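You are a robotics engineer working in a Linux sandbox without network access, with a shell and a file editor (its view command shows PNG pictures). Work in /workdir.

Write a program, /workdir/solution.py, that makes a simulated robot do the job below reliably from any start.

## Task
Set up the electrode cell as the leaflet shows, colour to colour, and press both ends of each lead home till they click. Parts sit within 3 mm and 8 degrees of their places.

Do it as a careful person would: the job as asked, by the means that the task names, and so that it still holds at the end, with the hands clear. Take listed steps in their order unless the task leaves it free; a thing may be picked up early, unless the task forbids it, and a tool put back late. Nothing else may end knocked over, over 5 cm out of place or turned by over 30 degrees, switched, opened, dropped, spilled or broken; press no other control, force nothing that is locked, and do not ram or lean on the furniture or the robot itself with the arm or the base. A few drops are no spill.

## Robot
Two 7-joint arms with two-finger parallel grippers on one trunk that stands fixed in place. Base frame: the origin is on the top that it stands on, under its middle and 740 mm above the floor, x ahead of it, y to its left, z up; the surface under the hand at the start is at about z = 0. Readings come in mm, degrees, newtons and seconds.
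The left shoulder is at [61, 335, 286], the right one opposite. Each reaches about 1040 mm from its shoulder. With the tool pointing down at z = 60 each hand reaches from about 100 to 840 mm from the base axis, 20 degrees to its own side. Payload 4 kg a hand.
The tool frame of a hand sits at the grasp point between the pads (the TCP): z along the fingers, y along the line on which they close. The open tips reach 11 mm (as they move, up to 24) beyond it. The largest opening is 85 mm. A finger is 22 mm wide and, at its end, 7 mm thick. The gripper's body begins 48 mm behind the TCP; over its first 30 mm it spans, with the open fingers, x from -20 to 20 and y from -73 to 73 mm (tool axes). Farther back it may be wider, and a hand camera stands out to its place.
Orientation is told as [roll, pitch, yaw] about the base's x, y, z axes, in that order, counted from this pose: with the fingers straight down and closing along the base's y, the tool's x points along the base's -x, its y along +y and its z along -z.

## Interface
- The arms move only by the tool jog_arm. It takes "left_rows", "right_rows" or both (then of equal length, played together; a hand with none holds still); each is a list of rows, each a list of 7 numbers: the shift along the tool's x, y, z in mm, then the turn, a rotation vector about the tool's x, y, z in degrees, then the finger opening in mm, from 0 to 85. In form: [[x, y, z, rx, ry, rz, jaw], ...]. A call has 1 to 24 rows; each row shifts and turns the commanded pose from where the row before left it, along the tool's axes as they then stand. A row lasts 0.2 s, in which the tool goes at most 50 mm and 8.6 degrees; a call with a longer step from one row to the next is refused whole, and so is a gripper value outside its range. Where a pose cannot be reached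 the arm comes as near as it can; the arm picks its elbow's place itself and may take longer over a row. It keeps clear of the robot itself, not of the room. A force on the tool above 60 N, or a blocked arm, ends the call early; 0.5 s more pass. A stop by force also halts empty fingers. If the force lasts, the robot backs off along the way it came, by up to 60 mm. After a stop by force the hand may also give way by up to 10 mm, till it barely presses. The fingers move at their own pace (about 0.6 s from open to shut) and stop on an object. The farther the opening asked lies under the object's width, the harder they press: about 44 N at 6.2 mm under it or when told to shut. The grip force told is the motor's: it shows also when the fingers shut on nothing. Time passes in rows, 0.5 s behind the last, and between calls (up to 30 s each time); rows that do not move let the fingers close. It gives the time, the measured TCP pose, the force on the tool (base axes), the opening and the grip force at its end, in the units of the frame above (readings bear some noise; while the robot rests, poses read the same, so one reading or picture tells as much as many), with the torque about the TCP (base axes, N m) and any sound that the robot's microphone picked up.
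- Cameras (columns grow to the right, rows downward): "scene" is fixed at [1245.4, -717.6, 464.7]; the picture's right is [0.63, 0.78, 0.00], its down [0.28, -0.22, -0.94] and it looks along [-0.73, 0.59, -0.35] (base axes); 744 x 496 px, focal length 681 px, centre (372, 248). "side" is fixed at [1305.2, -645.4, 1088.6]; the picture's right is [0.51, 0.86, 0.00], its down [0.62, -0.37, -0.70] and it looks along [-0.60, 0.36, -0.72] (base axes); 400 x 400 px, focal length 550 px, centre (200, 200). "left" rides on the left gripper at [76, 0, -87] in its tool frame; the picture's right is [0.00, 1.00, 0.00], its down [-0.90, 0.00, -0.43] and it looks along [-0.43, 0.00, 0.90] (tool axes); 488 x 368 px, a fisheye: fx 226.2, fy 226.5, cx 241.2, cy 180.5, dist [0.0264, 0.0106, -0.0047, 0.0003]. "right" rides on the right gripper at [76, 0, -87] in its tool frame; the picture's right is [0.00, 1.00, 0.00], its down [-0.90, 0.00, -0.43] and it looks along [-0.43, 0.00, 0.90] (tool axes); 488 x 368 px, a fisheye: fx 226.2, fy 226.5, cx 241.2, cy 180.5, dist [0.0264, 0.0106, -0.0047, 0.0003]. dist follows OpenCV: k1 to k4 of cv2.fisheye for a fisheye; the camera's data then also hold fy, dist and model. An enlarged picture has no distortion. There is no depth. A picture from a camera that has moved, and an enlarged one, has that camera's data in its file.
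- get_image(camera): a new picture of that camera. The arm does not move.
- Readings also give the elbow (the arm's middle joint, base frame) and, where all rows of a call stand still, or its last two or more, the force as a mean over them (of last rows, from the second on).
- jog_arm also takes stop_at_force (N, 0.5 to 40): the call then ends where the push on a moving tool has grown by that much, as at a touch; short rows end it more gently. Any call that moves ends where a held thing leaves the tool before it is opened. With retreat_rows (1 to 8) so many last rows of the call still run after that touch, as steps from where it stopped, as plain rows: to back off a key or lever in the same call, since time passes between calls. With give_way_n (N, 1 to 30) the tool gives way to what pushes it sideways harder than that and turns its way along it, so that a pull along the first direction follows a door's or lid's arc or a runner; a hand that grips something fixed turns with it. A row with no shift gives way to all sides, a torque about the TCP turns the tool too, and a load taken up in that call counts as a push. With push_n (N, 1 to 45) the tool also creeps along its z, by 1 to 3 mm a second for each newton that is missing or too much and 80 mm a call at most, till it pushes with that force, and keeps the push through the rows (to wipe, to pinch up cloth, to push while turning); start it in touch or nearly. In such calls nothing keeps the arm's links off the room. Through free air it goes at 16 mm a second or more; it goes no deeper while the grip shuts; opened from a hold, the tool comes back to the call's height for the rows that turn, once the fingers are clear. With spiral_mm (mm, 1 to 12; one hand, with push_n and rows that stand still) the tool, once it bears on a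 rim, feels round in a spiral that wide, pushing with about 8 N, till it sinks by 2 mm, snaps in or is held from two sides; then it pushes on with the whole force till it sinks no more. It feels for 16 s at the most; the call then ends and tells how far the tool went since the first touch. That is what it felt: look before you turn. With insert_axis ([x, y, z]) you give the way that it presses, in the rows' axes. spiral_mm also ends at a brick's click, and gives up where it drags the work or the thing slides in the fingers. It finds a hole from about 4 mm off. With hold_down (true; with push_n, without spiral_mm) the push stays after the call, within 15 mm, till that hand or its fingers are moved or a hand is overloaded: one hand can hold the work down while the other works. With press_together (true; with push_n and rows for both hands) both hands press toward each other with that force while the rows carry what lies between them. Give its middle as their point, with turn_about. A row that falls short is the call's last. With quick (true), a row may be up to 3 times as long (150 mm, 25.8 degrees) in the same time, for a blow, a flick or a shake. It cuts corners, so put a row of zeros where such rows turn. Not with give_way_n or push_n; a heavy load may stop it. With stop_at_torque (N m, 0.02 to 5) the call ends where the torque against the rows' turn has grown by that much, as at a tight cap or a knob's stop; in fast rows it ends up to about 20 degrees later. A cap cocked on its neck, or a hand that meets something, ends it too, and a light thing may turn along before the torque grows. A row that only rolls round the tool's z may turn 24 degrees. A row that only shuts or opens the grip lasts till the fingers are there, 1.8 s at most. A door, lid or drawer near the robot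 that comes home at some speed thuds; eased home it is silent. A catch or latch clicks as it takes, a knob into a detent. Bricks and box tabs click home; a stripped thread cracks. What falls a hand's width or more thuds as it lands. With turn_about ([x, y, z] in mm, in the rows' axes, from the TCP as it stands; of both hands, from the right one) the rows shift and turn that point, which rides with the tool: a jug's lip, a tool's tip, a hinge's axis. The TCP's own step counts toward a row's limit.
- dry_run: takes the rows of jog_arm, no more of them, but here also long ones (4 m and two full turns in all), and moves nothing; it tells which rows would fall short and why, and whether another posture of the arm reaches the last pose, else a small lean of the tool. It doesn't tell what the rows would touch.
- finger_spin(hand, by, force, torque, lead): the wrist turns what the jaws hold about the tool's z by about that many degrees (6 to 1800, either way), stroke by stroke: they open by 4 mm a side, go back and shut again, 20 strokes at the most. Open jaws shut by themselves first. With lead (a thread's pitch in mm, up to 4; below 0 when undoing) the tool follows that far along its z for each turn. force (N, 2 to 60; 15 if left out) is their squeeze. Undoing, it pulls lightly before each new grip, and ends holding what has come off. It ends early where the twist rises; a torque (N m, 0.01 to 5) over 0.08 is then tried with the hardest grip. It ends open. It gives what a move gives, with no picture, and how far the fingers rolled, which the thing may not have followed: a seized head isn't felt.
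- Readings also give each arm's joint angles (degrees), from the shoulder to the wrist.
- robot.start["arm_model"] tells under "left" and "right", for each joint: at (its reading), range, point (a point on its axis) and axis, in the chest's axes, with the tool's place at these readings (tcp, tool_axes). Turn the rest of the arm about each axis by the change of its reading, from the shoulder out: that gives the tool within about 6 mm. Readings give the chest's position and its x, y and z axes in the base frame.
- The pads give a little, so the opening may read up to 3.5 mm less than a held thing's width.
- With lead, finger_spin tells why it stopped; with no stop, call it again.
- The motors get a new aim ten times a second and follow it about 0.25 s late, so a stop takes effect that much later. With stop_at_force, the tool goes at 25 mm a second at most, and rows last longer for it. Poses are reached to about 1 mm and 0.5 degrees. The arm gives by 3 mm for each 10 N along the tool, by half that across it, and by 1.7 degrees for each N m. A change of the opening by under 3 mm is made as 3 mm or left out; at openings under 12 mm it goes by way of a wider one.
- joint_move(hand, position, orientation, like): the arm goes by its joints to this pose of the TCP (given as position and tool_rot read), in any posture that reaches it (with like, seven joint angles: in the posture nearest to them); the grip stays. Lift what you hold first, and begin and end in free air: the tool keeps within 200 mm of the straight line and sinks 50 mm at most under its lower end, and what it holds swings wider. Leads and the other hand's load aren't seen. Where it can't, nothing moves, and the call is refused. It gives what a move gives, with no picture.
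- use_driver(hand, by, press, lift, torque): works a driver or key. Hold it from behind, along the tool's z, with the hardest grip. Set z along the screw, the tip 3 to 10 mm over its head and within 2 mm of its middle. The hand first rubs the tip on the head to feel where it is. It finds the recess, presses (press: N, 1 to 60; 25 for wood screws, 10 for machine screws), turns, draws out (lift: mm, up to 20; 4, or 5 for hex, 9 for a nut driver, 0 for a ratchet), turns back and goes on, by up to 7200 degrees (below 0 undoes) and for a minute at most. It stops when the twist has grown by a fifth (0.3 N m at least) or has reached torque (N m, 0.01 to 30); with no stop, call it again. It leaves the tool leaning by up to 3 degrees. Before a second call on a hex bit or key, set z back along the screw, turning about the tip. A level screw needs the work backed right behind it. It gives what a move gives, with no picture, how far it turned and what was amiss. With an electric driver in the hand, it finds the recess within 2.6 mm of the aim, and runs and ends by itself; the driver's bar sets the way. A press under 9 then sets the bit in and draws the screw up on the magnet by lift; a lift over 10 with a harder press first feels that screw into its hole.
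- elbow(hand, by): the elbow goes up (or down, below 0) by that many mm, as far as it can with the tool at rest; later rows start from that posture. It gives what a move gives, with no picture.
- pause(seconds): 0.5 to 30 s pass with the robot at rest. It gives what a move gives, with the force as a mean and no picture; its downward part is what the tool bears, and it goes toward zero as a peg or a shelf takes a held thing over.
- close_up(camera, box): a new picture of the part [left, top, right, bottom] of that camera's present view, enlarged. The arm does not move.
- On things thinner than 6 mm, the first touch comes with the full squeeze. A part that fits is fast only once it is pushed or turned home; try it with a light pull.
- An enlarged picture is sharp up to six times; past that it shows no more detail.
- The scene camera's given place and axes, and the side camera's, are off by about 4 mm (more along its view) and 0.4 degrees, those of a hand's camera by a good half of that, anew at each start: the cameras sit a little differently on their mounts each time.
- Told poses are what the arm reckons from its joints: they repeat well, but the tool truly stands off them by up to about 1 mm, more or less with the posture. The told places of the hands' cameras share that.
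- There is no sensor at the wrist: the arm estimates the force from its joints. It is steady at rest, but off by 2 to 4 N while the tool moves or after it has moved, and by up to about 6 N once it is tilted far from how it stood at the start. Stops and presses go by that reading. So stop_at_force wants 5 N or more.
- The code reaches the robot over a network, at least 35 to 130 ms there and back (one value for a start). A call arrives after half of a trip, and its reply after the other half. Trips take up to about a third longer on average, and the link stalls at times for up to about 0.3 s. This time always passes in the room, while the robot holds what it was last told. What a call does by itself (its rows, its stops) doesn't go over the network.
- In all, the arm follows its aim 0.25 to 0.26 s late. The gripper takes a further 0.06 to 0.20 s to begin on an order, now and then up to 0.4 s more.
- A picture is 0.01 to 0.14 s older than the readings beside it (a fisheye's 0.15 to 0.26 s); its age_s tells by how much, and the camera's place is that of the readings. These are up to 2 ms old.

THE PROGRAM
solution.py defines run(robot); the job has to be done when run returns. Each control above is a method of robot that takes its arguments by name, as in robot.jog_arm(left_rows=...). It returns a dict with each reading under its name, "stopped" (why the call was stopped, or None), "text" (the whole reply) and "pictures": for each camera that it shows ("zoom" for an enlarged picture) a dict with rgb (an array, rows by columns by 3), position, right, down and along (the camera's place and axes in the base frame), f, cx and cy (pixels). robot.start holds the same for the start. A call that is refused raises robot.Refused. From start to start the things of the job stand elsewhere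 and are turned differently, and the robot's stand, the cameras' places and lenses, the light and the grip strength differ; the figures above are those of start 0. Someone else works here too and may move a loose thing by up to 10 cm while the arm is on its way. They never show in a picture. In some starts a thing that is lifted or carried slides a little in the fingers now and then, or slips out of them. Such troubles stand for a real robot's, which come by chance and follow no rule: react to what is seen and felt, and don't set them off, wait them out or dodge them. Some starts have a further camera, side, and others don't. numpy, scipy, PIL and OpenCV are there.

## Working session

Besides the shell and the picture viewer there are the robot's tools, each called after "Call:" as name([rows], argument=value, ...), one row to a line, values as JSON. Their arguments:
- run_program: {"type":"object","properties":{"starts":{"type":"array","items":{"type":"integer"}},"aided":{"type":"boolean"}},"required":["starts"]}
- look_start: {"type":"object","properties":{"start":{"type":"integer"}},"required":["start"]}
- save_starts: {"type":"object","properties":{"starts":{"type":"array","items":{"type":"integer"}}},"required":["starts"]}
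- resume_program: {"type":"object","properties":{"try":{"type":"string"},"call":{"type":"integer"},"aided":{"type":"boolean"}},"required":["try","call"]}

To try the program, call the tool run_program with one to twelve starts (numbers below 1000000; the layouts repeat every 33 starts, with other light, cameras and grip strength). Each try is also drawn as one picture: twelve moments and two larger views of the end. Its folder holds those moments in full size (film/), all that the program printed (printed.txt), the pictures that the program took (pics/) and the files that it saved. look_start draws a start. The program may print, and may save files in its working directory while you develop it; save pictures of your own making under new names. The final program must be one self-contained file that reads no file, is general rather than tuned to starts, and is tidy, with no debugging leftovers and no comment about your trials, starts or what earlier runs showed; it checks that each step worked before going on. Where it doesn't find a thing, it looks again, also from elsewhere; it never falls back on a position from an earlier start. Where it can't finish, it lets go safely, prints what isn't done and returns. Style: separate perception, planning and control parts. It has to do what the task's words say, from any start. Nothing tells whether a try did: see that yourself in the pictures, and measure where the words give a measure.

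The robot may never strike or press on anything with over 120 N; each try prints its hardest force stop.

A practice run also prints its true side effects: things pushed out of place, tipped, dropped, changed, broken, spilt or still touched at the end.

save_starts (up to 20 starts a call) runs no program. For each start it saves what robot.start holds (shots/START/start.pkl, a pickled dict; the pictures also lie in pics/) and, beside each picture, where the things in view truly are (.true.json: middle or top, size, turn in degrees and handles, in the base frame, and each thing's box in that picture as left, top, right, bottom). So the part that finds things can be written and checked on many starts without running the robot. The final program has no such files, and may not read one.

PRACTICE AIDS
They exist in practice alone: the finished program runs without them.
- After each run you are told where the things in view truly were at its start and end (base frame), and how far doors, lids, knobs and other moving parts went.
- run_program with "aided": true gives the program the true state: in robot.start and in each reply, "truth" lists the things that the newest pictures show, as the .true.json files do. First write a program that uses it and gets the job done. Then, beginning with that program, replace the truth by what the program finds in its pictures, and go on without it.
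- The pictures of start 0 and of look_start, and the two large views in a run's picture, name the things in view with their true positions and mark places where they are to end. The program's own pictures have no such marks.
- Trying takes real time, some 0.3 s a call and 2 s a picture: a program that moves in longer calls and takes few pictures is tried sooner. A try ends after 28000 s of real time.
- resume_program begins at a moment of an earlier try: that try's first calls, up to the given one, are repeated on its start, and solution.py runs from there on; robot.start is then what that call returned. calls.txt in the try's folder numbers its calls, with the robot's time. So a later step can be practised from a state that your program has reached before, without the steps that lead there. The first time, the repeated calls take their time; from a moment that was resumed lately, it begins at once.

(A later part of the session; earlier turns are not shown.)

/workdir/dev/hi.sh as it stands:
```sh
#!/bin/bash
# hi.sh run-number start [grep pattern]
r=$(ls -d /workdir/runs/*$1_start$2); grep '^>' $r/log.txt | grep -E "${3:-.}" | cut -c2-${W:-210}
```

```bash
cd /workdir; for s in 5 18 20 16 89; do echo == $s; W=200 dev/hi.sh 058 $s 'W |tether|take|lay_out|TROUBLE|EXC'; done
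```

```text
== 5
 W 143.5 1.6 bc[518,28,8] gc[734,-263,6] rc[655,-10,8] bp[801,-18,6] gp[843,-203,6] rp[859,-147,6] False
 W 145.4 1.6 bc[518,28,8] gc[732,-263,7] rc[655,-10,8] bp[801,-18,6] gp[843,-203,6] rp[859,-147,6] False
 W 147.2 1.6 bc[518,28,8] gc[732,-263,7] rc[655,-10,8] bp[801,-18,6] gp[843,-203,6] rp[859,-147,6] False
 W 149.1 1.6 bc[518,28,8] gc[732,-263,7] rc[655,-10,8] bp[801,-18,6] gp[843,-203,6] rp[859,-147,6] False
 W 150.9 1.6 bc[518,28,8] gc[732,-263,7] rc[655,-10,8] bp[801,-18,6] gp[843,-203,6] rp[859,-147,6] False
 W 152.8 1.6 bc[518,28,8] gc[732,-263,7] rc[655,-10,8] bp[801,-18,6] gp[843,-203,6] rp[859,-147,6] False
 W 154.6 1.6 bc[518,28,8] gc[732,-263,7] rc[655,-10,8] bp[801,-18,6] gp[843,-203,6] rp[859,-147,6] False
#105 tether green connector = True 
 W handled {'green connector'}
 W threaded set() bc[518,28,8] gc[731,-263,7] rc[655,-10,8] bp[801,-18,6] gp[843,-203,6] rp[859,-147,6]
== 18
 W 130.2 1.2 bc[950,-68,93] gc[766,-80,8] rc[511,23,8] bp[893,3,6] gp[796,-342,6] rp[768,-173,6] False
 W 132.0 1.2 bc[862,-89,12] gc[766,-80,8] rc[511,23,8] bp[893,3,6] gp[796,-342,6] rp[768,-173,6] False
 W 133.9 1.2 bc[862,-89,12] gc[766,-80,8] rc[511,23,8] bp[893,3,6] gp[796,-342,6] rp[768,-173,6] False
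 W 135.8 1.2 bc[862,-89,12] gc[766,-80,8] rc[511,23,8] bp[893,3,6] gp[796,-342,6] rp[768,-173,6] False
 W 137.6 1.2 bc[862,-89,12] gc[766,-80,8] rc[511,23,8] bp[893,3,6] gp[796,-342,6] rp[768,-173,6] False
 W 139.4 1.2 bc[862,-89,12] gc[766,-80,8] rc[511,23,8] bp[893,3,6] gp[796,-342,6] rp[768,-173,6] False
 W 141.3 1.2 bc[862,-89,12] gc[766,-80,8] rc[511,23,8] bp[893,3,6] gp[796,-342,6] rp[768,-173,6] False
#95 tether blue connector = True 
 W handled {'blue connector'}
 W threaded set() bc[899,-70,10] gc[766,-80,8] rc[511,23,8] bp[893,3,6] gp[796,-342,6] rp[768,-173,6]
== 20
 W 167.0 1.2 bc[619,-334,8] gc[578,-245,8] rc[788,-138,8] bp[800,-66,6] gp[878,-248,6] rp[894,-98,6] False
 W 169.1 1.2 bc[619,-334,8] gc[578,-245,8] rc[788,-138,8] bp[800,-66,6] gp[878,-248,6] rp[894,-98,6] False
 W 171.1 1.2 bc[619,-334,8] gc[578,-245,8] rc[788,-138,8] bp[800,-66,6] gp[878,-248,6] rp[894,-98,6] False
 W 173.0 1.2 bc[619,-334,8] gc[578,-245,8] rc[789,-138,8] bp[800,-66,6] gp[878,-248,6] rp[894,-98,6] False
 W 174.9 1.2 bc[619,-334,8] gc[578,-245,8] rc[789,-138,8] bp[800,-66,6] gp[878,-248,6] rp[894,-98,6] False
 W 176.8 1.2 bc[619,-334,8] gc[578,-245,8] rc[789,-138,8] bp[800,-66,6] gp[878,-248,6] rp[894,-98,6] False
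 W 178.7 1.2 bc[619,-334,8] gc[578,-245,8] rc[789,-138,8] bp[800,-66,6] gp[878,-248,6] rp[894,-98,6] False
#113 tether red connector = True 
 W handled {'red connector'}
 W threaded set() bc[619,-334,8] gc[578,-245,8] rc[789,-137,8] bp[800,-66,6] gp[878,-248,6] rp[894,-98,6]
== 16
 W 144.7 2.0 bc[481,6,8] gc[621,-16,8] rc[578,-239,310] bp[733,-84,6] gp[713,-291,6] rp[788,-238,9] False
 W 146.5 2.0 bc[481,6,8] gc[621,-16,8] rc[1420,-819,855] bp[733,-84,6] gp[711,-290,6] rp[1373,-681,520] False
 W 148.3 2.0 bc[481,6,8] gc[620,-17,7] rc[2089,-2182,-372] bp[733,-84,6] gp[711,-290,6] rp[1830,-2186,-622] False
 W 150.1 2.0 bc[483,6,8] gc[734,13,14] rc[2339,-2113,-731] bp[734,-84,6] gp[711,-290,6] rp[2179,-2133,-734] False
 W 151.9 2.0 bc[483,6,8] gc[646,9,7] rc[2339,-2113,-731] bp[734,-85,6] gp[711,-290,6] rp[2179,-2133,-734] False
 W 153.8 2.0 bc[483,6,8] gc[638,5,6] rc[2339,-2113,-731] bp[734,-85,6] gp[711,-290,6] rp[2179,-2133,-734] False
 W 155.6 2.0 bc[483,6,8] gc[638,5,6] rc[2339,-2113,-731] bp[734,-85,6] gp[711,-290,6] rp[2179,-2133,-734] False
#104 tether green connector = True 
 W handled {'green connector'}
 W threaded set() bc[483,6,8] gc[638,5,6] rc[2339,-2113,-731] bp[734,-85,6] gp[711,-290,6] rp[2179,-2133,-734]
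== 89
 W 147.2 1.3 bc[792,-419,-58] gc[776,-391,12] rc[576,-295,7] bp[750,-72,6] gp[845,-208,8] rp[726,-154,6] False
 W 149.0 1.3 bc[792,-425,-58] gc[779,-392,11] rc[576,-294,7] bp[750,-73,6] gp[845,-208,8] rp[726,-154,6] False
 W 150.9 1.3 bc[792,-425,-58] gc[779,-392,11] rc[576,-294,7] bp[750,-73,6] gp[845,-208,8] rp[726,-154,6] False
 W 152.7 1.3 bc[792,-425,-58] gc[779,-392,11] rc[576,-294,7] bp[750,-73,6] gp[845,-208,8] rp[726,-154,6] False
 W 154.5 1.3 bc[792,-425,-58] gc[779,-392,11] rc[576,-294,7] bp[750,-73,6] gp[845,-208,8] rp[726,-154,6] False
 W 156.3 1.3 bc[792,-425,-58] gc[779,-392,11] rc[576,-294,7] bp[750,-73,6] gp[845,-208,8] rp[726,-154,6] False
 W 158.2 1.3 bc[792,-425,-58] gc[779,-392,11] rc[576,-294,7] bp[750,-73,6] gp[845,-208,8] rp[726,-154,6] False
#104 tether green connector = True 
 W handled {'green connector'}
 W threaded {'green connector'} bc[792,-425,-58] gc[779,-392,11] rc[576,-294,7] bp[750,-73,6] gp[845,-208,8] rp[726,-154,6]
 #152 take green connector  
#181 take green connector TROUBLE the fingers don't hold the green connector true#181 [705, -281, 8] y102 t90
```

```bash
cd /workdir; for s in 26 27 94; do echo == $s; W=200 dev/hi.sh 058 $s 'W |tether|take|lay_out|unthread|TROUBLE|EXC'; done; ls runs | tail -30
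```

```text
== 26
 W 123.6 1.6 bc[489,-266,6] gc[687,-296,8] rc[438,-368,7] bp[787,-109,6] gp[844,-206,6] rp[712,-269,6] False
 W 125.4 1.6 bc[489,-266,6] gc[687,-296,8] rc[438,-368,7] bp[787,-109,6] gp[844,-206,6] rp[712,-269,6] False
 W 127.2 1.6 bc[489,-266,6] gc[687,-296,8] rc[438,-368,7] bp[787,-109,6] gp[844,-206,6] rp[712,-269,6] False
 W 129.0 1.6 bc[489,-266,6] gc[687,-296,8] rc[438,-368,7] bp[787,-109,6] gp[844,-206,6] rp[712,-269,6] False
 W 130.8 1.6 bc[489,-266,6] gc[687,-296,8] rc[438,-368,7] bp[787,-109,6] gp[844,-206,6] rp[712,-269,6] False
 W 132.6 1.6 bc[489,-266,6] gc[687,-296,8] rc[438,-368,7] bp[787,-109,6] gp[844,-206,6] rp[712,-269,6] False
 W 134.4 1.6 bc[489,-266,6] gc[687,-296,8] rc[438,-368,7] bp[787,-109,6] gp[844,-206,6] rp[712,-269,6] False
#95 tether blue connector = True 
 W handled {'blue connector'}
 W threaded {'blue connector'} bc[489,-266,6] gc[687,-296,8] rc[438,-368,7] bp[787,-109,6] gp[844,-206,6] rp[712,-269,6]
#141 take blue connector  
#166 lay_out blue connector  
 W done bc[352,-361,339] gc[687,-296,8] rc[438,-368,7] bp[347,-352,6] gp[844,-206,6] rp[712,-269,6]
== 27
#91 tether green connector TROUBLE the fingers don't hold the cable true#91 [710, -222, 84] y-172 t122
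 W handled set()
== 94
 W 134.7 0.8 bc[741,-43,9] gc[780,-268,7] rc[724,-145,6] bp[843,1,6] gp[918,-187,6] rp[844,-100,6] False
 W 136.5 0.8 bc[734,-44,6] gc[780,-268,7] rc[724,-145,6] bp[843,1,6] gp[918,-187,6] rp[844,-100,6] False
 W 138.4 0.8 bc[734,-44,6] gc[780,-268,7] rc[724,-145,6] bp[843,1,6] gp[918,-187,6] rp[844,-100,6] False
 W 140.2 0.8 bc[734,-44,6] gc[780,-268,7] rc[724,-145,6] bp[843,1,6] gp[918,-187,6] rp[844,-100,6] False
 W 142.0 0.8 bc[734,-44,6] gc[780,-268,7] rc[724,-145,6] bp[843,1,6] gp[918,-187,6] rp[844,-100,6] False
 W 143.8 0.8 bc[734,-44,6] gc[780,-268,7] rc[724,-145,6] bp[843,1,6] gp[918,-187,6] rp[844,-100,6] False
 W 145.7 0.8 bc[734,-44,6] gc[780,-268,7] rc[724,-145,6] bp[843,1,6] gp[918,-187,6] rp[844,-100,6] False
#95 tether blue connector = True 
 W handled {'blue connector'}
 W threaded {'blue connector'} bc[734,-44,6] gc[780,-268,7] rc[724,-145,6] bp[843,1,6] gp[918,-187,6] rp[845,-99,6]
 #142 take blue connector  
#169 take blue connector  
#191 lay_out blue connector TROUBLE the blue connector has slipped out true#191 [566, -232, 9] y-86 t90
054_start59
055_start104
055_start117
055_start72
055_start73
055_start76
055_start77
055_start82
055_start86
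055_start89
055_start92
055_start93
055_start94
056_start94
057_start16
057_start18
057_start20
057_start23
057_start26
057_start27
057_start5
057_start94
058_start16
058_start18
058_start20
058_start26
058_start27
058_start5
058_start89
058_start94
```

```bash
cd /workdir; cat src/e_plan.py
```

```text
class Handling(NamedTuple):
    """How a kind of part is gripped, by its round body, and put in."""
    width: float
    body: tuple                         # the stretch of its axis that the pads may hold
    bite: float                         # how much of that they should
    steepest: float                     # how far the fingers may lean from that axis as it goes in
    gape: float                         # the opening to come with, the one to hold with and the one to let go with
    hold: float
    leave: float
    lift: float                         # how far it is lifted clear
    entry: float                        # how far it goes into its seat
    mouth: float                        # how far the seat's mouth lies behind the seated part's origin


HOVER = 60.0                            # the hand takes a last look from so far before a grasp
STANDOFF = 16.0                         # and with the part so far before its seat's mouth
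STRADDLE = 40.0                         # the opening with one finger inside the glass and one outside
TOPPLE = 14.0                           # how far the top of a magnet on its rim is dragged to tip it over
DANGLE = 400.0                          # how far a lead reaches down from the end that is held
DROOP = {"connector": 32 * X, "plug": 38 * Z}         # where it hangs then, in that end's frame
CORD_GAPE = 16.0                        # the opening to come to a cable with
HANDLING = {
    "glass": Handling(56, (25, 60), 22, 45, 72, 52, 66, 15, 11, 11),
    "magnet": Handling(19, (0, 11), 6.5, 0, 29, 14, 21, 15, 45, 45),
    "lid": Handling(60, (8, 22), 12, 30, 76, 55, 70, 15, 10, 8),
    "electrode": Handling(12, (-14, 14), 17, 105, 22, 6, 18, 48, 44, -14),
    "connector": Handling(15, (-10.5, 10.5), 13, 105, 22, 5, 21, 25, 10, -15),
    "plug": Handling(12, (-7, 14), 19, 105, 20, 3, 18, 25, 14, -14),
}


def centred(name, held):
    """How a round part lies in the tool frame once the pads have closed on its sides or its ends."""
    along = axis(held, 2)
    flat = unit(along * (Y if abs(along[1]) > 0.75 else X + Z))
    place = middle(name, held) if name != "lid" else origin(held)
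    R = turn(unit(np.cross(along, flat)), angle(along, flat))
    return pose(place * [1, 0, 1], R) @ shifted(held, -place)


def load_spheres(name, held):
    """Spheres round a part that lies so in the tool frame."""
    rows = []
    for T, half, _ in placed(held, KINDS[name].solids):
        radius = min(half)
        spans = [np.linspace(radius - h, h - radius, int(np.ceil((h - radius) / radius * 1.5)) + 1) for h in half]
        rows += [(*centre, radius) for centre in carry(T, block(*spans))]
    return np.array(rows)


def covered(G, stations, tip):
    """Which of these places on a part's axis the pads cover."""
    line = carry(invert(G), stations[:, None] * Z)
    return (abs(line[..., 0]) < 10.5) & (line[..., 2] < tip - 1.5) & (line[..., 2] > tip - 30)


def grasps(name, T, least=0.45):
    """Tool poses on a part, in its own frame, and how poor a hold each gives."""
    how, upright = HANDLING[sort_of(name)], is_upright(T)
    low, high = how.body
    if upright:
        rolls, stations = np.arange(0, 180, 15), high - np.array([0.5, 0.75][:1 + (name != "magnet")]) * how.bite
    else:                                                 # close level with the table
        rolls, stations = np.degrees(np.arctan2(T[2, 1], T[2, 0])) + np.array([0, -10, 10]), np.arange(low - 6, high + 7, 2)
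    roll, tilt, station, flip = grid(rolls, np.arange(-150, 151, 15), stations, [0, 180])
    keep = abs(tilt) <= (45 if upright else 150)
    roll, tilt, station, flip = roll[keep], tilt[keep], station[keep], flip[keep]
    G = spin(X, 180 * (T[2, 2] < -0.7)) @ pose(station[:, None] * Z, turn(Z, roll) @ turn(Y, tilt) @ DOWN @ turn(Z, flip))
    tools, tip = T @ G, tip_reach(how.width)
    down = -tools[:, 2, 2]
    corner = 11 * abs(tools[:, 2, 0]) + (how.gape / 2 + 7) * abs(tools[:, 2, 1])
    floor = T[2, 3] - (how.width / 2 if not upright else {"electrode": 100, "connector": 10.5}.get(sort_of(name), 0))
    depth = np.minimum(np.interp(abs(tilt), [0, 90], [how.bite / 2, 7]),
                       (tools[:, 2, 3] - corner - floor - 2) / np.maximum(down, 0.05))
    G = G @ pose((depth - tip)[:, None] * Z)
    held = 0.5 * covered(G, np.arange(low + 0.25, high, 0.5), tip).sum(1)
    weight = 12 if sort_of(name) in TAILS and least > 0.3 else 4        # what is to click needs a firm hold
    cost = weight * (1 - np.minimum(held / (0.88 * how.bite - 0.5), 1)) + (1 - down) + 5 * abs(tools[:, 2, 1])
    keep = (held >= least * how.bite) & (down > 0.45)
    G, cost = G[keep], cost[keep]
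    own = Obstacles(KINDS[name].solids[1:], -np.inf)
    cost += squeeze(np.minimum(*(own.room(G, hand_spheres(w)) for w in (how.gape, how.width))) + 0.5) / 2
    return G[np.isfinite(cost)], cost[np.isfinite(cost)]


def squeeze(room):
    """The cost of having so little room."""
    return np.where(room > 0.3, 4 * np.exp(-np.maximum(room, 0) / 2.5), np.inf)


def backed(tools, distance):
    return tools @ pose(-distance * Z)


def cheapest(cost, likeness=None):
    """The indices of the finite costs, lowest first; of those that are alike, only the lowest."""
    order = np.argsort(cost)[:np.isfinite(cost).sum()]
    if likeness is None or not len(order):
        return order
    return order[np.sort(np.unique(np.round(likeness[order]), axis=0, return_index=True)[1])]


def manner(name, G):
    """What tells grasps apart as a part goes in: their roll doesn't, unless the part's own does."""
    return np.c_[G[:, 2, 0] * 10, G[:, 2, 2] * 10, G[:, 2, 3] / 2, G[:, 0, :2] * 10 * (name == "lid"),
                 G[:, 0, :3] * (sort_of(name) == "connector")]


def reach_costs(arm, world, tools, gape):
    """Postures and costs to come to these tool poses with open fingers, and to lift from them."""
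    postures, cost = arm.best_postures(np.stack([backed(tools, HOVER), tools, shifted(tools, 50 * Z)], 1), world)
    live = np.isfinite(cost)
    cost[live] += 2 * squeeze(np.min([world.room(backed(tools[live], d), hand_spheres(gape)) for d in (0, 20, HOVER)], 0))
    return postures, cost


def shunned(scene, tools):
    """The cost of trying again much like what went wrong."""
    return sum(5 * np.exp(-(distance / 30) ** 2 - (degrees / 20) ** 2)
               for distance, degrees in (gap(miss, tools) for miss in scene.misses))


def tangle(tools, gape, strands):
    """The cost of the cables and ends that would get under the open fingers, or between them and be snagged."""
    cost = np.zeros(len(tools))
    for places, snag, touch in strands:
        local, radii = carry(invert(tools), places[:, :3]), places[:, 3]
        behind = tip_reach(gape) + 1 + radii - local[..., 2]
        x, y = abs(local[..., 0]) - radii, abs(local[..., 1]) - radii - gape / 2
        within = (behind > 0) & (x < np.interp(behind, [36, 46], [12, 22]))
        between, under = within & (y < 0), within & (y > -2 * radii) & (y < np.interp(behind, [0, 8, 38, 48], [8, 14, 15, 36]))
        flat, thick = places[:, 2] < 4.5, radii > 3.6
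        cost += np.maximum(between * np.where(flat, min(0.3 * snag, 5), snag),
                           under * np.where(thick, 12, np.where(flat, touch, max(3, snag / 6, touch)))).max(-1, initial=0)
    return cost


def pick_costs(arm, scene, name, tools, gape):
    """Postures and costs to take a part from where it is with the hand at these poses."""
    world = scene.obstacles([name], -5)
    postures, cost = reach_costs(arm, world, tools, gape)
    live = np.isfinite(cost)
    lifted = np.min([world.room(shifted(tools[live], height * Z), hand_spheres(gape - 6)) for height in (18, 36, 54)], 0)
    cost[live] += squeeze(lifted + 1) + shunned(scene, tools[live]) + tangle(tools[live], gape, scene.strands(name))
    return postures, cost


def is_overhung(scene, name):
    """Whether a loose end of a lead would catch on something as it is lifted."""
    if sort_of(name) not in TAILS:
        return False
    spheres = load_spheres(name, scene.poses[name])
    return scene.obstacles([name], -5).clearance(spheres[:, :3] + np.arange(15, 70, 8)[:, None, None] * Z, spheres[:, 3]).min() < -1


def seat_costs(arm, scene, name, G, goals):
    """Postures and costs to put a part, gripped so, into each of the goals."""
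    host, how = SEATS[name][0], HANDLING[sort_of(name)]
    world = scene.obstacles([name, host if host != "potentiostat" else "glass"], -5)
    tools = goals @ G
    before = shifted(tools, axis(goals[0], 2) * (how.entry + STANDOFF))
    postures, cost = arm.best_postures(np.stack([before, tools, backed(tools, 40)], 1), world)
    if angle(axis(G, 2), -Z) > how.steepest + 1:
        cost += np.inf
    live = np.isfinite(cost)
    if live.any():
        closed, open_ = hand_spheres(how.width), hand_spheres(how.leave)
        cost[live] += squeeze(np.min([world.room(before[live], closed), world.room(tools[live], closed),
                                      *(world.room(backed(tools[live], d), open_) for d in (0, 15, 40))], 0))
        cost[live] += shunned(scene, tools[live]) + 4 * np.exp(-np.maximum(scene.stubs().room(tools[live], closed), 0) / 4)
    return postures, cost


def seat_options(scene, name):
    """The poses that a part may take in its seat, and their costs."""
    sort, seat = sort_of(name), scene.seat(name)
    goals = seat @ spin(Z, np.arange(0, 360, 360 if sort == "lid" else 5 if sort == "connector" else 10))
    cost = np.zeros(len(goals))
    if sort == "magnet":                                  # the fingers don't reach the glass's floor
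        goals = shifted(goals, 14 * Z)
    if sort == "connector":                               # its cable should run clear of the others, toward its plug
        cable = carry(goals, TAILS[sort] + np.arange(-7, 33, 4)[:, None] * X)
        for other in (other for other in CONNECTORS if other != name):
            weight, width = (5, 12) if other in scene.seated else (14, 18)
            hindrance = weight * np.exp(-(norm((cable - origin(scene.seat(other)))[..., :2]).min(1) / width) ** 2)
            cost += hindrance - hindrance.min()
        plug_at = origin(scene.seat(name.replace("connector", "plug")) @ pose(150 * Z))
        cost += (angle(axis(goals, 0), (plug_at - origin(seat)) * [1, 1, 0]) / 130) ** 2
    return goals, cost


class Plan(NamedTuple):
    cost: float = np.inf                # infinity if there is no way
    grasp: np.ndarray = None            # the tool in the part's frame
    gape: float = 0.0
    pick_posture: np.ndarray = None
    goal: np.ndarray = None             # the part's pose
    place_posture: np.ndarray = None


def plan_seat(arm, scene, name, grasp, posture):
    """The best way for a part that is gripped so to go into its seat, from about this posture."""
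    goals, goal_costs = seat_options(scene, name)
    postures, cost = seat_costs(arm, scene, name, grasp, goals)
    cost += goal_costs + 0.5 * abs(postures - posture).max(1)
    return Plan(cost.min(), grasp, HANDLING[sort_of(name)].gape, posture, goals[cost.argmin()], postures[cost.argmin()])


def plan_install(arm, scene, name):
    """The best way to take a part from where it is to its seat."""
    T, best = scene.poses[name], Plan()
    G, hold_costs = grasps(name, T)
    if not len(G) or is_overhung(scene, name):
        return best
    picks, costs = pick_costs(arm, scene, name, T @ G, HANDLING[sort_of(name)].gape)
    costs += hold_costs
    for i in cheapest(costs, manner(name, G)):
        if costs[i] + 0.5 < best.cost:
            plan = plan_seat(arm, scene, name, G[i], picks[i])
            best = min(best, plan._replace(cost=plan.cost + costs[i]), key=lambda one: one.cost)
    return best


def free_spots(scene, name):
    """Places on the table before the potentiostat to put a part down on, and the cost of how hemmed in they are."""
    x, y = grid(np.arange(-190, 171, 60), [-140, -180, -215])
    places, world = carry(scene.poses["potentiostat"], np.c_[x, y, 0 * x]) * [1, 1, 0], scene.tethered(name, 0, [name])
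    places = places[norm(places - world.leash[0]) < world.leash[1]]
    room = Obstacles(world.solids, -np.inf).distance(places + 8 * Z) - KINDS[name].size
    cost = 2 * np.exp(-room / 25) + (name not in PLUGS) * np.exp((abs(places[:, 1]) - TABLE[1][1] + 90) / 30)
    for colour in LEADS:
        ends = [origin(scene.poses[end]) * [1, 1, 0] for end in ends_of(colour) if end in scene.poses and end != name]
        if ends:
            cost += 4 * np.exp(-norm(places[:, None] - np.linspace(ends[0], ends[-1], 20)).min(1) / 35)
    return places[room > 10], cost[room > 10]


def handy_poses(arm, scene, name):
    """Poses on the free spots, and the costs of taking a part from them to its seat. Once the end of a lead
    is let go, its cable may roll it level and turn it a little."""
    T, how, world = scene.poses[name], HANDLING[sort_of(name)], scene.obstacles([name], -5)
    places, crowding = free_spots(scene, name)
    if not is_upright(T):
        height, R = how.width / 2, frame(axis(T, 2) * [1, 1, 0], axis(T, 0))
    elif sort_of(name) in TAILS:
        height, R = how.width / 2, frame(X, Z)
    else:
        height, R = T[2, 3] - scene.ground(name), T[:3, :3]
    level = frame(R[:, 2], R[:, 0] * [1, 1, 0]) if abs(R[2, 0]) < 0.7 else R
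    spots, yaws = places[:, None] + height * Z, turn(Z, np.arange(0, 360, 30))
    poses, settled = (pose(spots, yaws @ attitude).reshape(-1, 4, 4) for attitude in (R, level))
    goals, goal_costs = seat_options(scene, name)
    G, hold_costs = grasps(name, pose(height * Z, level))
    kinds = cheapest(np.where(angle(axis(G, 2), -Z) > how.steepest + 1, np.inf, hold_costs), manner(name, G))[:60]
    rest = np.array([hold_costs[i] + (seat_costs(arm, scene, name, G[i], goals)[1] + goal_costs).min() for i in kinds])
    cost = np.full(len(poses), np.inf)
    for i in cheapest(rest)[:4 * bool(len(poses))]:
        cost = np.minimum(cost, rest[i] + reach_costs(arm, world, settled @ G[kinds[i]], how.gape)[1])
    cost = cost.reshape(-1, len(yaws))
    cost = 0.5 * cost + 0.25 * sum(np.minimum(np.roll(cost, side, 1), cost + 6) for side in (-1, 1))
    return poses, (cost + crowding[:, None]).ravel()


def plan_fetch(arm, scene, name, poses, onward):
    """The best way to put a part down in one of the handy poses. For that any hold will do, also one by its
    ends or a skew one, in which the closing fingers turn it. The cost is that of going on from there,
    or that of the grip if it is greater."""
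    T, how, world = scene.poses[name], HANDLING[sort_of(name)], scene.obstacles([name], -5)
    G, hold_costs = grasps(name, T, 0.2)
    if not len(G) or not np.isfinite(onward).any() or is_overhung(scene, name):
        return Plan()
    poses, onward = poses[np.isfinite(onward)], onward[np.isfinite(onward)]
    distance, degrees = gap(T, poses)
    stations = np.arange(-30.0, 30)
    pads = covered(G, stations + np.mean(how.body) * (name == "glass"), tip_reach(how.width))
    off_middle = abs(pads @ stations) / np.maximum(pads.sum(1), 1)
    holds = [(0, 0)] if is_upright(T) else [(0, skew) for skew in (0, -15, 15, -30, 30, -45, 45)]
    holds += [(90, skew) for skew in (0, -15, 15, -30, 30) if len(holds) > 1 and sort_of(name) == "connector"]
    best, lowest = Plan(), np.inf
    for across, skew in holds:
        K, gape = spin(T[2, :3], across + skew), how.gape + across / 12 + 32 * np.sin(np.radians(abs(skew)))
        picks, costs = pick_costs(arm, scene, name, T @ K @ G, gape)
        costs += hold_costs + (skew / 22) ** 2 + across / 90 + (off_middle / 2) ** 2 * bool(across or skew)
        costs += squeeze(np.minimum(Obstacles(KINDS[name].solids, -np.inf).room(K @ G, hand_spheres(gape)) + 2,
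                                    Obstacles(KINDS[name].solids[1:], -np.inf).room(K @ G, hand_spheres(gape - 7)) + 2))
        grips = spin(T[2, :3], across) @ G
        for i in cheapest(costs, np.c_[G[:, :3, 2] * 10, G[:, :3, 0]])[:60 if name in CONNECTORS and is_upright(T) else 3]:
            if costs[i] + onward.min() < lowest:
                postures, cost = reach_costs(arm, world, poses @ grips[i], gape)
                cost += costs[i] + onward + distance / 250 + degrees / 90 + 0.5 * abs(postures - picks[i]).max(1)
                if cost.min() < lowest:
                    j, lowest = cost.argmin(), cost.min()
                    best = Plan(max(onward[j], costs[i] - 2), K @ G[i], gape, picks[i], poses[j], postures[j])
    return best


class Hoist(NamedTuple):
    """A way to move an end of a lead by its cable."""
    cost: float = np.inf
    tool: np.ndarray = None             # the pose to grip the cable at
    pick_posture: np.ndarray = None
    hang: float = 0.0                   # how far the end dangles below the fingers
    touchdown: np.ndarray = None        # the pose at which it meets the table again
    release: np.ndarray = None          # and the one at which it lies there
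    place_posture: np.ndarray = None


def plan_hoist(arm, scene, name, cord):
    """The best way to lift an end that the fingers can't get at, and to lay it out on a free spot."""
    world, tip = scene.obstacles([name], -5), tip_reach(CORD_GAPE)
    sure = np.flatnonzero((cord.lengths > 10) & (cord.errors < 4))
    which, tilt, bearing, roll = grid(sure, [0, 20, 40], np.arange(0, 360, 45), np.arange(0, 360, 22.5))
    which, R = which.astype(int), turn(Z, bearing) @ turn(Y, tilt) @ DOWN @ turn(Z, roll)
    askew = abs(cord.directions[which, None] @ R)[:, 0]
    corner = 11 * abs(R[:, 2, 0]) + (CORD_GAPE / 2 + 7) * abs(R[:, 2, 1])
    depth = np.minimum(8.0, (cord.places[which, 2] + 1.5 - corner) / -R[:, 2, 2])
    keep = (askew[:, 1] < 0.4) & (askew[:, 2] < 0.8) & (depth > 1.5) & ((tilt > 0) | (bearing == 0))
    which, tools = which[keep], backed(pose(cord.places[which], R), (tip - depth)[:, None])[keep]
    spots, crowding = free_spots(scene, name)
    if not len(tools) or not len(spots):
        return Hoist()
    own = scene.cables[colour_of(name)]
    strands = [(own[own[:, 3] > 3.6], 14, 1), *scene.strands(name)[2:]]
    picks, costs = reach_costs(arm, world, tools, CORD_GAPE)
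    costs += (3 * askew[keep, 1] + (8 - depth[keep]) / 4 + (cord.lengths / 30 + cord.errors / 3)[which]
              + shunned(scene, tools) + tangle(tools, CORD_GAPE, strands)
              + squeeze(np.min([world.room(shifted(tools, height * Z), hand_spheres(0)) for height in (20, 40, 60)], 0)))
    spot, yaw = grid(range(len(spots)), np.arange(0, 360, 45))
    crowding += 3 * np.exp(-norm(spots - origin(scene.poses[name])) / 60)
    spots, crowding = spots[spot.astype(int)], crowding[spot.astype(int)]
    toward_cell, best = unit((origin(scene.seat("glass")) - spots) * [1, 0.2, 0]), Hoist()
    for i in cheapest(costs, which[:, None] // 3)[:4]:
        length, R = cord.lengths[which[i]], turn(Z, yaw) @ tools[i, :3, :3]
        hang = length + 2 * KINDS[name].size
        touchdown = pose(spots + (hang + tip) * Z, R)
        release = pose(spots + (hang - KINDS[name].size) * toward_cell + (tip + 14) * Z, R)
        world = scene.tethered(name, length, [name])
        postures, cost = arm.best_postures(np.stack([touchdown, release, backed(release, 50)], 1), world)
        cost += (costs[i] + crowding + abs(postures - picks[i]).max(1) + angle(heading(yaw), X) / 90
                 + squeeze(np.min([world.room(T, hand_spheres(CORD_GAPE)) for T in (touchdown, release)], 0) / 4))
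        if cost.min() < best.cost:
            j = cost.argmin()
            best = Hoist(cost[j], tools[i], picks[i], hang, touchdown[j], release[j], postures[j])
    return best


def plan_tether(arm, scene, name, cord):
    """Tool poses and postures to pinch a connector's cable where that lies on the table, with the lower edge of the
    fingertips. It should be just so far from the connector that the fingers are shut before a leap gets there."""
    sure = np.flatnonzero((cord.lengths > 24) & (cord.errors < 4) & (cord.places[:, 2] < 7))
    which, tilt, flip = grid(sure, np.arange(-50, 51, 10), [0, 180])
    which = which.astype(int)
    R = frame(-Z, cord.directions[which] * [1, 1, 0]) @ turn(Z, flip) @ turn(Y, tilt)
    edges = np.c_[-11 * np.sign(R[:, 2, 0].round(2)), 0 * tilt, tip_reach(CORD_GAPE) + 0 * tilt]
    tools = pose(cord.places[which] * [1, 1, 0] - Z, R) @ pose(-edges)
    postures, cost = reach_costs(arm, scene.obstacles([name], -5), tools, CORD_GAPE)
    strands = [(scene.cables[colour], 0 if colour == colour_of(name) else 14, 12) for colour in LEADS]
    cost += (((cord.lengths - 100) / 30) ** 2 + cord.errors)[which] + abs(tilt) / 15 + shunned(scene, tools)
    return [(tools[i], postures[i]) for i in cheapest(cost + tangle(tools, CORD_GAPE, strands))[:5]]


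def plan_layout(arm, scene, name, held, plan):
    """Ways to lift a lead by one end, from above the other, and to let the other down on a free spot: four tool poses
    and a posture each. They are near to the pose and the posture in which the held end is to be put down or in."""
    other, world = other_end(name), scene.obstacles()
    spots, crowding = free_spots(scene, other)
    x, y, _ = carry(invert(scene.poses["potentiostat"]), spots).T
    crowding += 6 * np.exp(-norm(spots - origin(plan.goal)) / 60) + abs(x + 130) / 200 + abs(y + 215) / 30
    if not len(spots):
        return []
    spot = spots[crowding.argmin()]
    start = origin(scene.poses[other]) * [1, 1, 0] if other in scene.poses else spot
    places = np.array([start + 280 * Z, start + (DANGLE + 180) * Z, spot + (DANGLE + 180) * Z, spot + (DANGLE - 60) * Z])
    yaw, lean = grid(np.arange(0, 360, 15), [0, 25, 50])
    outward = turn(Z, np.degrees(np.arctan2(*(places - arm.shoulder).T[1::-1])))
    attitudes = outward @ (turn(Y, -lean) @ turn(Z, yaw) @ (plan.goal @ invert(held))[:3, :3])[:, None]
    wished = pose(places, attitudes) @ pose(-carry(held, DROOP[sort_of(name)]))
    tools = np.array([[arm.raised(T, 0) for T in stops] for stops in wished])
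    postures, cost = arm.best_postures(tools[:, ::-1], world, 2.2)
    cost += (gap(tools, wished)[0] @ [0, 0.005, 0.01, 0.03] + lean / 25 + abs(postures - plan.place_posture).max(1)
             + squeeze(world.room(tools, hand_spheres(15)).min(1) / 4))
    if name in scene.threaded:                            # the other hand has to get under it
        cost += lean / 5 + 10 * np.maximum(0.5 - axis(tools[:, 2], 2) @ unit(X - 0.5 * scene.open_side * Y), 0)
    return [(tools[i], arm.solve(tools[i, 0], postures[i], 12)[0]) for i in cheapest(cost)[:5]]


def plan_touch(arm, world, places):
    """The tool pose and the posture to bear down on one of these places with closed fingertips."""
    which, tilt, bearing, roll = grid(range(len(places)), [0, 15, 30], np.arange(0, 360, 45), np.arange(0, 360, 45))
    R = turn(Z, bearing) @ turn(Y, tilt) @ DOWN @ turn(Z, roll)
    corner = 11 * abs(R[:, 2, 0]) + 7 * abs(R[:, 2, 1])
    tools = backed(pose(places[which.astype(int)] + corner[:, None] * Z, R), tip_reach(0))
    postures, cost = arm.best_postures(np.stack([backed(tools, HOVER), tools], 1), world)
    cost += tilt / 30 + squeeze(np.min([world.room(backed(tools, d), hand_spheres(0)) for d in (0, HOVER)], 0) / 8)
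    return [(tools[i], postures[i]) for i in cheapest(cost)[:6]]


def plan_pinch(arm, world, connector):
    """Tool poses and postures to pinch the cable that hangs out of a connector's bore."""
    bearing, tilt, flip = grid(np.arange(0, 360, 15), [90, 70], [0, 180])
    tools = backed(connector @ pose(-36 * Z, turn(Z, bearing) @ turn(Y, tilt) @ turn(Z, flip)), 8)
    postures, cost = arm.best_postures(np.stack([backed(tools, HOVER), tools], 1), world)
    cost += squeeze(np.min([world.room(backed(tools, d), hand_spheres(STRADDLE)) for d in (0, HOVER)], 0))
    return [(tools[i], postures[i]) for i in cheapest(cost)[:6]]


def plan_press(arm, scene, name):
    """Tool poses and postures at which an end is pressed home: by a connector's top, or by the
    shoulder of a plug, with the fingers round its tail."""
    if name in CONNECTORS:
        return plan_touch(arm, scene.obstacles([name, SEATS[name][0]]), carry(scene.seat(name), 10.5 * Z)[None])
    seat, world = scene.seat(name), scene.obstacles([name])
    tools = pose(carry(seat, (14 + 11) * Z) + (tip_reach(7) - 8) * Z, frame(-Z, axis(seat, 2) * [[1], [-1]]))
    postures, cost = arm.best_postures(np.stack([backed(tools, HOVER), tools], 1), world)
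    return [(tools[i], postures[i]) for i in cheapest(cost)]


def plan_topple(arm, scene):
    """How to tip over a magnet that stands on its rim: closed fingertips drag its top toward the more open side.
    Gives the opening, the tool poses at both ends of the stroke, and the posture."""
    T, world = scene.poses["magnet"], scene.obstacles(["magnet"])
    top, ways = middle("magnet", T) + 9.5 * Z, axis(T, 2) * [[1], [-1]]
    way = ways[Obstacles(world.solids, -np.inf).distance(top + 25 * ways).argmax()]
    for tool, posture in plan_touch(arm, world, top[None]):
        return 0, tool, shifted(tool, TOPPLE * way), posture
    raise Trouble("no finger gets at the magnet")


def plan_nudge(arm, scene):
    """How to drag the magnet toward the middle of the glass, or off its rim, with one fingertip on its top while
    the other finger stays outside the wall. Gives the same as plan_topple."""
    T = scene.poses["magnet"]
    glass, magnet = origin(scene.poses["glass"]), middle("magnet", T)
    stroke = glass - magnet if is_upright(T) else np.copysign(TOPPLE, (glass - magnet) @ axis(T, 2)) * axis(T, 2)
    bearing, flip, lean, radius, share = grid(np.arange(0, 360, 15), [0, 180], [3, 8], np.arange(2, 14), [1, 0.7, 0.5, 0.3])
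    spheres, half = hand_spheres(STRADDLE), share[:, None] * stroke * [0.5, 0.5, 0]
    edges = pose(glass + heading(bearing) * radius[:, None] + (15 if is_upright(T) else 23) * Z,
                 turn(Z, bearing - 90) @ turn(X, -lean) @ DOWN)         # of the fingertip, halfway along
    midway = edges @ pose([0, STRADDLE / 2, -tip_reach(STRADDLE)]) @ spin(Z, flip)
    strokes = np.stack([shifted(midway, -half), shifted(midway, half)], 1)
    beside = abs(carry(invert(shifted(edges, -half)), magnet))
    off_top = np.hypot(np.maximum(beside[:, 0] - 10, 0), beside[:, 1])
    points = carry(strokes, spheres[0]) - glass
    wall = np.hypot(norm(points[..., :2]) - 26.5, np.maximum(points[..., 2] - 58.5, 0)) - 1.5 - spheres[1]
    world = scene.obstacles(["glass", "magnet"])
    postures, cost = arm.best_postures(strokes, world)
    cost += (squeeze(wall.min((1, 2))) + squeeze(world.room(strokes, spheres).min(1)) + 4 * (1 - share)
             + squeeze((7.5 if is_upright(T) else 4.5) - off_top))
    if cost.min() == np.inf:
        raise Trouble("no finger gets at the magnet")
    return STRADDLE, *strokes[cost.argmin()], postures[cost.argmin()]
```

```bash
cd /workdir; cat src/c_things.py | sed -n 150,355p
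```

```text
def is_wedged(body, colour, views):
    """Whether a cable leaves its connector on two opposite sides: it is then folded back under the body."""
    roll, station, slant = grid(np.arange(0, 360, 10), np.arange(-9.0, 10, 2), [-30, 0, 30])
    roots = 7.5 * heading(roll) + station[:, None] * Z
    score = stub_scores(body, colour, views, carry(body, roots[:, None] + np.arange(1.5, 11)[:, None] * heading(roll, slant)[:, None]))
    return score[angle(heading(roll), heading(roll[score.argmax()])) > 120].max() > 0.3


def find_leaflet(views, open_side):
    """The leaflet is too large for one view: try it everywhere along the wall, against all of them."""
    x, y, yaw = grid(np.arange(150, 960, 24), np.arange(60, 380, 20), np.arange(-42, 43, 7))
    guesses = pose(np.c_[x, -open_side * y, 0 * x], turn(Z, yaw + 90 + 90 * open_side))
    model = KINDS["leaflet"].model
    places, outward, _ = outline(model, np.array([0, -500, 420]), 32)
    score = 0
    for view in views:
        inside, outside = (carry(guesses, places + side * outward) for side in (-18, 18))
        step = np.log((view.sample(0, inside) + 15) / (view.sample(0, outside) + 15))
        score = score + (np.tanh(2 * step) * view.shows(inside) * view.shows(outside)).sum(1)
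    return best_fit(model, views, guesses[np.argsort(score)[-3:]], (15, 15, 1, 0.1, 0.1, 5), 25)


def sort_of(name):
    return name.split()[-1]


def colour_of(name):
    return name.split()[0]


def ends_of(colour):
    return [f"{colour} plug", f"{colour} connector"]


def other_end(name):
    return next(end for end in ends_of(colour_of(name)) if end != name)


def middle(name, T):
    return carry(T, KINDS[name].model[0][0].mean(0))


def is_upright(T):
    return abs(T[2, 2]) > 0.7


def mark(names, name, belongs):
    (names.add if belongs else names.discard)(name)


def around(place, reach):
    return [(place[i] - reach, place[i] + reach) for i in (0, 1)]


class Scene:
    """Where the things are believed to be."""

    def __init__(self, open_side):
        self.open_side, self.kinds, self.poses = open_side, dict(KINDS), {}
        self.seated, self.racked = set(), list(HOLES)
        self.hints = {}                 # where to look first for things whose pose isn't known
        self.doubtful = set()           # ends of leads that are too covered to tell how they lie
        self.wedged = set()             # connectors that lie on a tight fold of their cable
        self.threaded = set()           # connectors whose cable runs out through the bore
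        self.handled = set()            # parts that have been gripped; a lead isn't wedged after that
        self.cables = {}                # by colour, places on the leads round the end that was inspected last
        self.other_arm = []
        self.misses = []                # tool poses at which taking a part, or putting it in, went wrong
        self.fixed = [post([60, y, 0], [60, y, 335], 52) for y in (-330, 330)]          # the robot's own columns
        self.fixed += [post(0 * Z, 150 * Z, 75), post(0 * Z, 1000 * Z, 30), box([-430, -230], [-999, 999], [0, 1500]),
                       box([-999, 2000], sorted([-420 * open_side, -620 * open_side]), [0, 1500])]      # and the walls

    def solids(self, names):
        return [solid for name in names if name in self.poses for solid in placed(self.poses[name], KINDS[name].solids)]

    def obstacles(self, without=(), floor=0.0, other_arm=True):
        unknown = [] if "leaflet" in self.poses else [box([150, 1150], [-600, 600], [0, 270])]
        things = self.solids(name for name in self.poses
                             if name not in without and (name in self.seated or sort_of(name) not in TAILS))
        return Obstacles(self.fixed + self.other_arm * other_arm + unknown + things, floor)

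    def tethered(self, name, hang=0.0, without=()):
        """The obstacles for a hand that holds a part, or holds its cable so far from it."""
        world = self.obstacles(without)
        if sort_of(name) in TAILS and other_end(name) in self.seated:
            world.leash = origin(self.poses[other_end(name)]), CABLE - hang
        return world

    def cruise(self):
        """The height above which no cable hangs."""
        return 175.0 if any(sort_of(name) == "connector" for name in self.seated) else 0.0

    def ground(self, name):
        """The height of what a thing stands on."""
        line = self.poses[name][:3, 3] * [1, 1, 0] + np.arange(0.5, self.poses[name][2, 3] + 2)[:, None] * Z
        return float((Obstacles(self.solids(["potentiostat", "holder"])).distance(line) < 0).sum())

    def note(self, name, T):
        """Put a thing down as being at this pose; what it carries goes along."""
        for part in self.seated:
            if SEATS[part][0] == name:
                self.note(part, T @ invert(self.poses[name]) @ self.poses[part])
        self.poses[name] = T
        if name == "holder":
            self.poses.update({f"{colour} electrode": T @ pose([RACK[colour], 0, 68]) for colour in self.racked})

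    def lose(self, name, place):
        if name not in ("potentiostat", "holder"):        # those stay in the way till they are found
            self.poses.pop(name, None)
        self.hints[name] = place * [1, 1, 0]

    def unrack(self, name):
        self.racked = [colour for colour in self.racked if f"{colour} electrode" != name]
        self.kinds["holder"] = holder(self.racked)

    def seat(self, name):
        host, seat = SEATS[name]
        return self.poses[host] @ seat

    def standout(self, name):
        """How far an end of a lead was seen to stand out of its seat."""
        return max((invert(self.seat(name)) @ self.poses[name])[2, 3], 0)

    def is_proud(self, name):
        return self.standout(name) > (3.5 if name in PLUGS else 2.5)

    def stubs(self):
        """The first stretch of cable of each connector that is on, where that is still straight."""
        return Obstacles([solid for name in self.seated.intersection(CONNECTORS)
                          for solid in placed(self.poses[name], [post(TAILS["connector"], TAILS["connector"] + 21 * X, 2)])], -np.inf)

    def strands(self, name):
        """Places on the leads that may get in the way as this part is taken, with the costs of snagging them and of
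        touching them. The least tug at a cable that hangs from the cell pulls the lid off."""
        if sort_of(name) not in TAILS:
            return []
        own, touch = self.cables[colour_of(name)], 12 if self.wedged else 1
        own = own[Obstacles(self.solids([name]), -np.inf).distance(own[:, :3]) > 7]
        return [(own[own[:, 3] <= 3.6], 1.5, touch), (own[own[:, 3] > 3.6], 14, touch),
                *((self.cables[colour], 60 if f"{colour} connector" in self.seated else 14, touch)
                  for colour in LEADS if colour != colour_of(name))]

    def cord(self, name, views):
        """How the cable runs from an end of a lead."""
        tails = self.poses[name][None]
        if sort_of(name) == "connector" and name in self.doubtful:
            flip, roll = grid([0, 180], np.arange(0, 360, 15))
            tails = tails @ spin(X, flip) @ spin(Z, roll)
        starts, ways = carry(tails, TAILS[sort_of(name)]), axis(tails, 2 if sort_of(name) == "plug" else 0)
        if name in self.wedged:                           # then it leaves the body anywhere
            ways = heading(np.arange(0, 360, 3))
            starts = origin(self.poses[name]) * [1, 1, 0] + 22 * ways + 3.5 * Z
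        return trace_cable(colour_of(name), views, Obstacles(self.solids(["potentiostat", name])), starts, ways)

    def find_ends(self, colour, views):
        """Note the loose ends of a lead that are among the places on it; gives their names."""
        loose, found = [name for name in ends_of(colour) if name not in self.seated], {}
        seats = Obstacles([solid for name in (*ends_of(colour), f"{colour} electrode")
                           for solid in placed(self.seat(name), KINDS[name].solids)], -np.inf)
        thick = self.cables[colour]
        thick = thick[(thick[:, 3] > 3.6) & (seats.distance(thick[:, :3]) > 6)]
        attitudes = frame(np.r_[heading(*grid(np.arange(0, 360, 45), [0, -40, 40])), [Z, -Z]], [0.3, 0.5, 0.1])
        for _ in range(3):
            if len(thick):
                near = norm(thick[:, :3] - thick[thick[:, 3].argmax(), :3]) < 25
                guesses, thick = pose(thick[near, :3].mean(0), attitudes), thick[~near]
                fits = {name: best_fit(KINDS[name].model, views, guesses, (4, 4, 4, 20, 20, 20), 6) for name in loose}
                name = max(loose, key=lambda name: fits[name][1])
                if fits[name][1] > found.get(name, 0.3):
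                    self.poses[name], found[name] = fits[name]
        for name, share in found.items():
            margin = np.inf
            if sort_of(name) == "connector":
                flips = threaded_end(self.poses[name], colour, views)
                self.poses[name], margin = find_tail(self.poses[name], colour, views, flips or [0, 180])
                mark(self.threaded, name, flips)
                mark(self.wedged, name, self.handled.isdisjoint(ends_of(colour)) and is_wedged(self.poses[name], colour, views))
            mark(self.doubtful, name, margin < 0.08 or share < KINDS[name].enough)
        return list(found)

    def search(self, name, views, area=TABLE, most=4):
        """Where in the views a thing may be, as (pose, share of its outline seen), best first."""
        kind, found = self.kinds[name], []
        others = [other for other in self.poses if other != name]
        screens = Obstacles(self.fixed + self.solids(other for other in others if other in self.seated
                                                     or other == "leaflet" or "electrode" in other and name != "holder"))
        supports = Obstacles(self.solids(other for other in others if other in ("potentiostat", "holder")))
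        for rest in kind.rests:
            marks = [(*spot, view) for view in views for spot in spots(view, rest.look, rest.height, rest.radius, rest.inner, area)]
            tried = 0
            for _, place, view in sorted(marks, key=lambda one: -one[0]):
                ray = np.linspace(place, view.eye, 200)
                if tried == most * kind.patience or screens.distance(ray[6:], 5).min() < 2:
                    continue
                inside = np.flatnonzero(supports.distance(ray - rest.height * Z + Z, 5) < 0) if rest.height < 30 else []
                if len(inside) and supports.distance(ray, 5).min() < 0:         # it lies on top of something
                    if name == "glass":                                         # but that would roll off
                        continue
                    place = ray[inside[-1]]
                guesses = pose(place - rest.height * Z, turn(Z, np.arange(rest.turns) * 360 / rest.turns)) @ rest.attitude
                found.append(best_fit(kind.model, [view], guesses, rest.spread, rest.reach))
                tried += 1
        found.sort(key=lambda one: -one[1])
        return [(T, share) for i, (T, share) in enumerate(found)
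                if all(norm(origin(T) - origin(better)) > 12 for better, _ in found[:i])]
```

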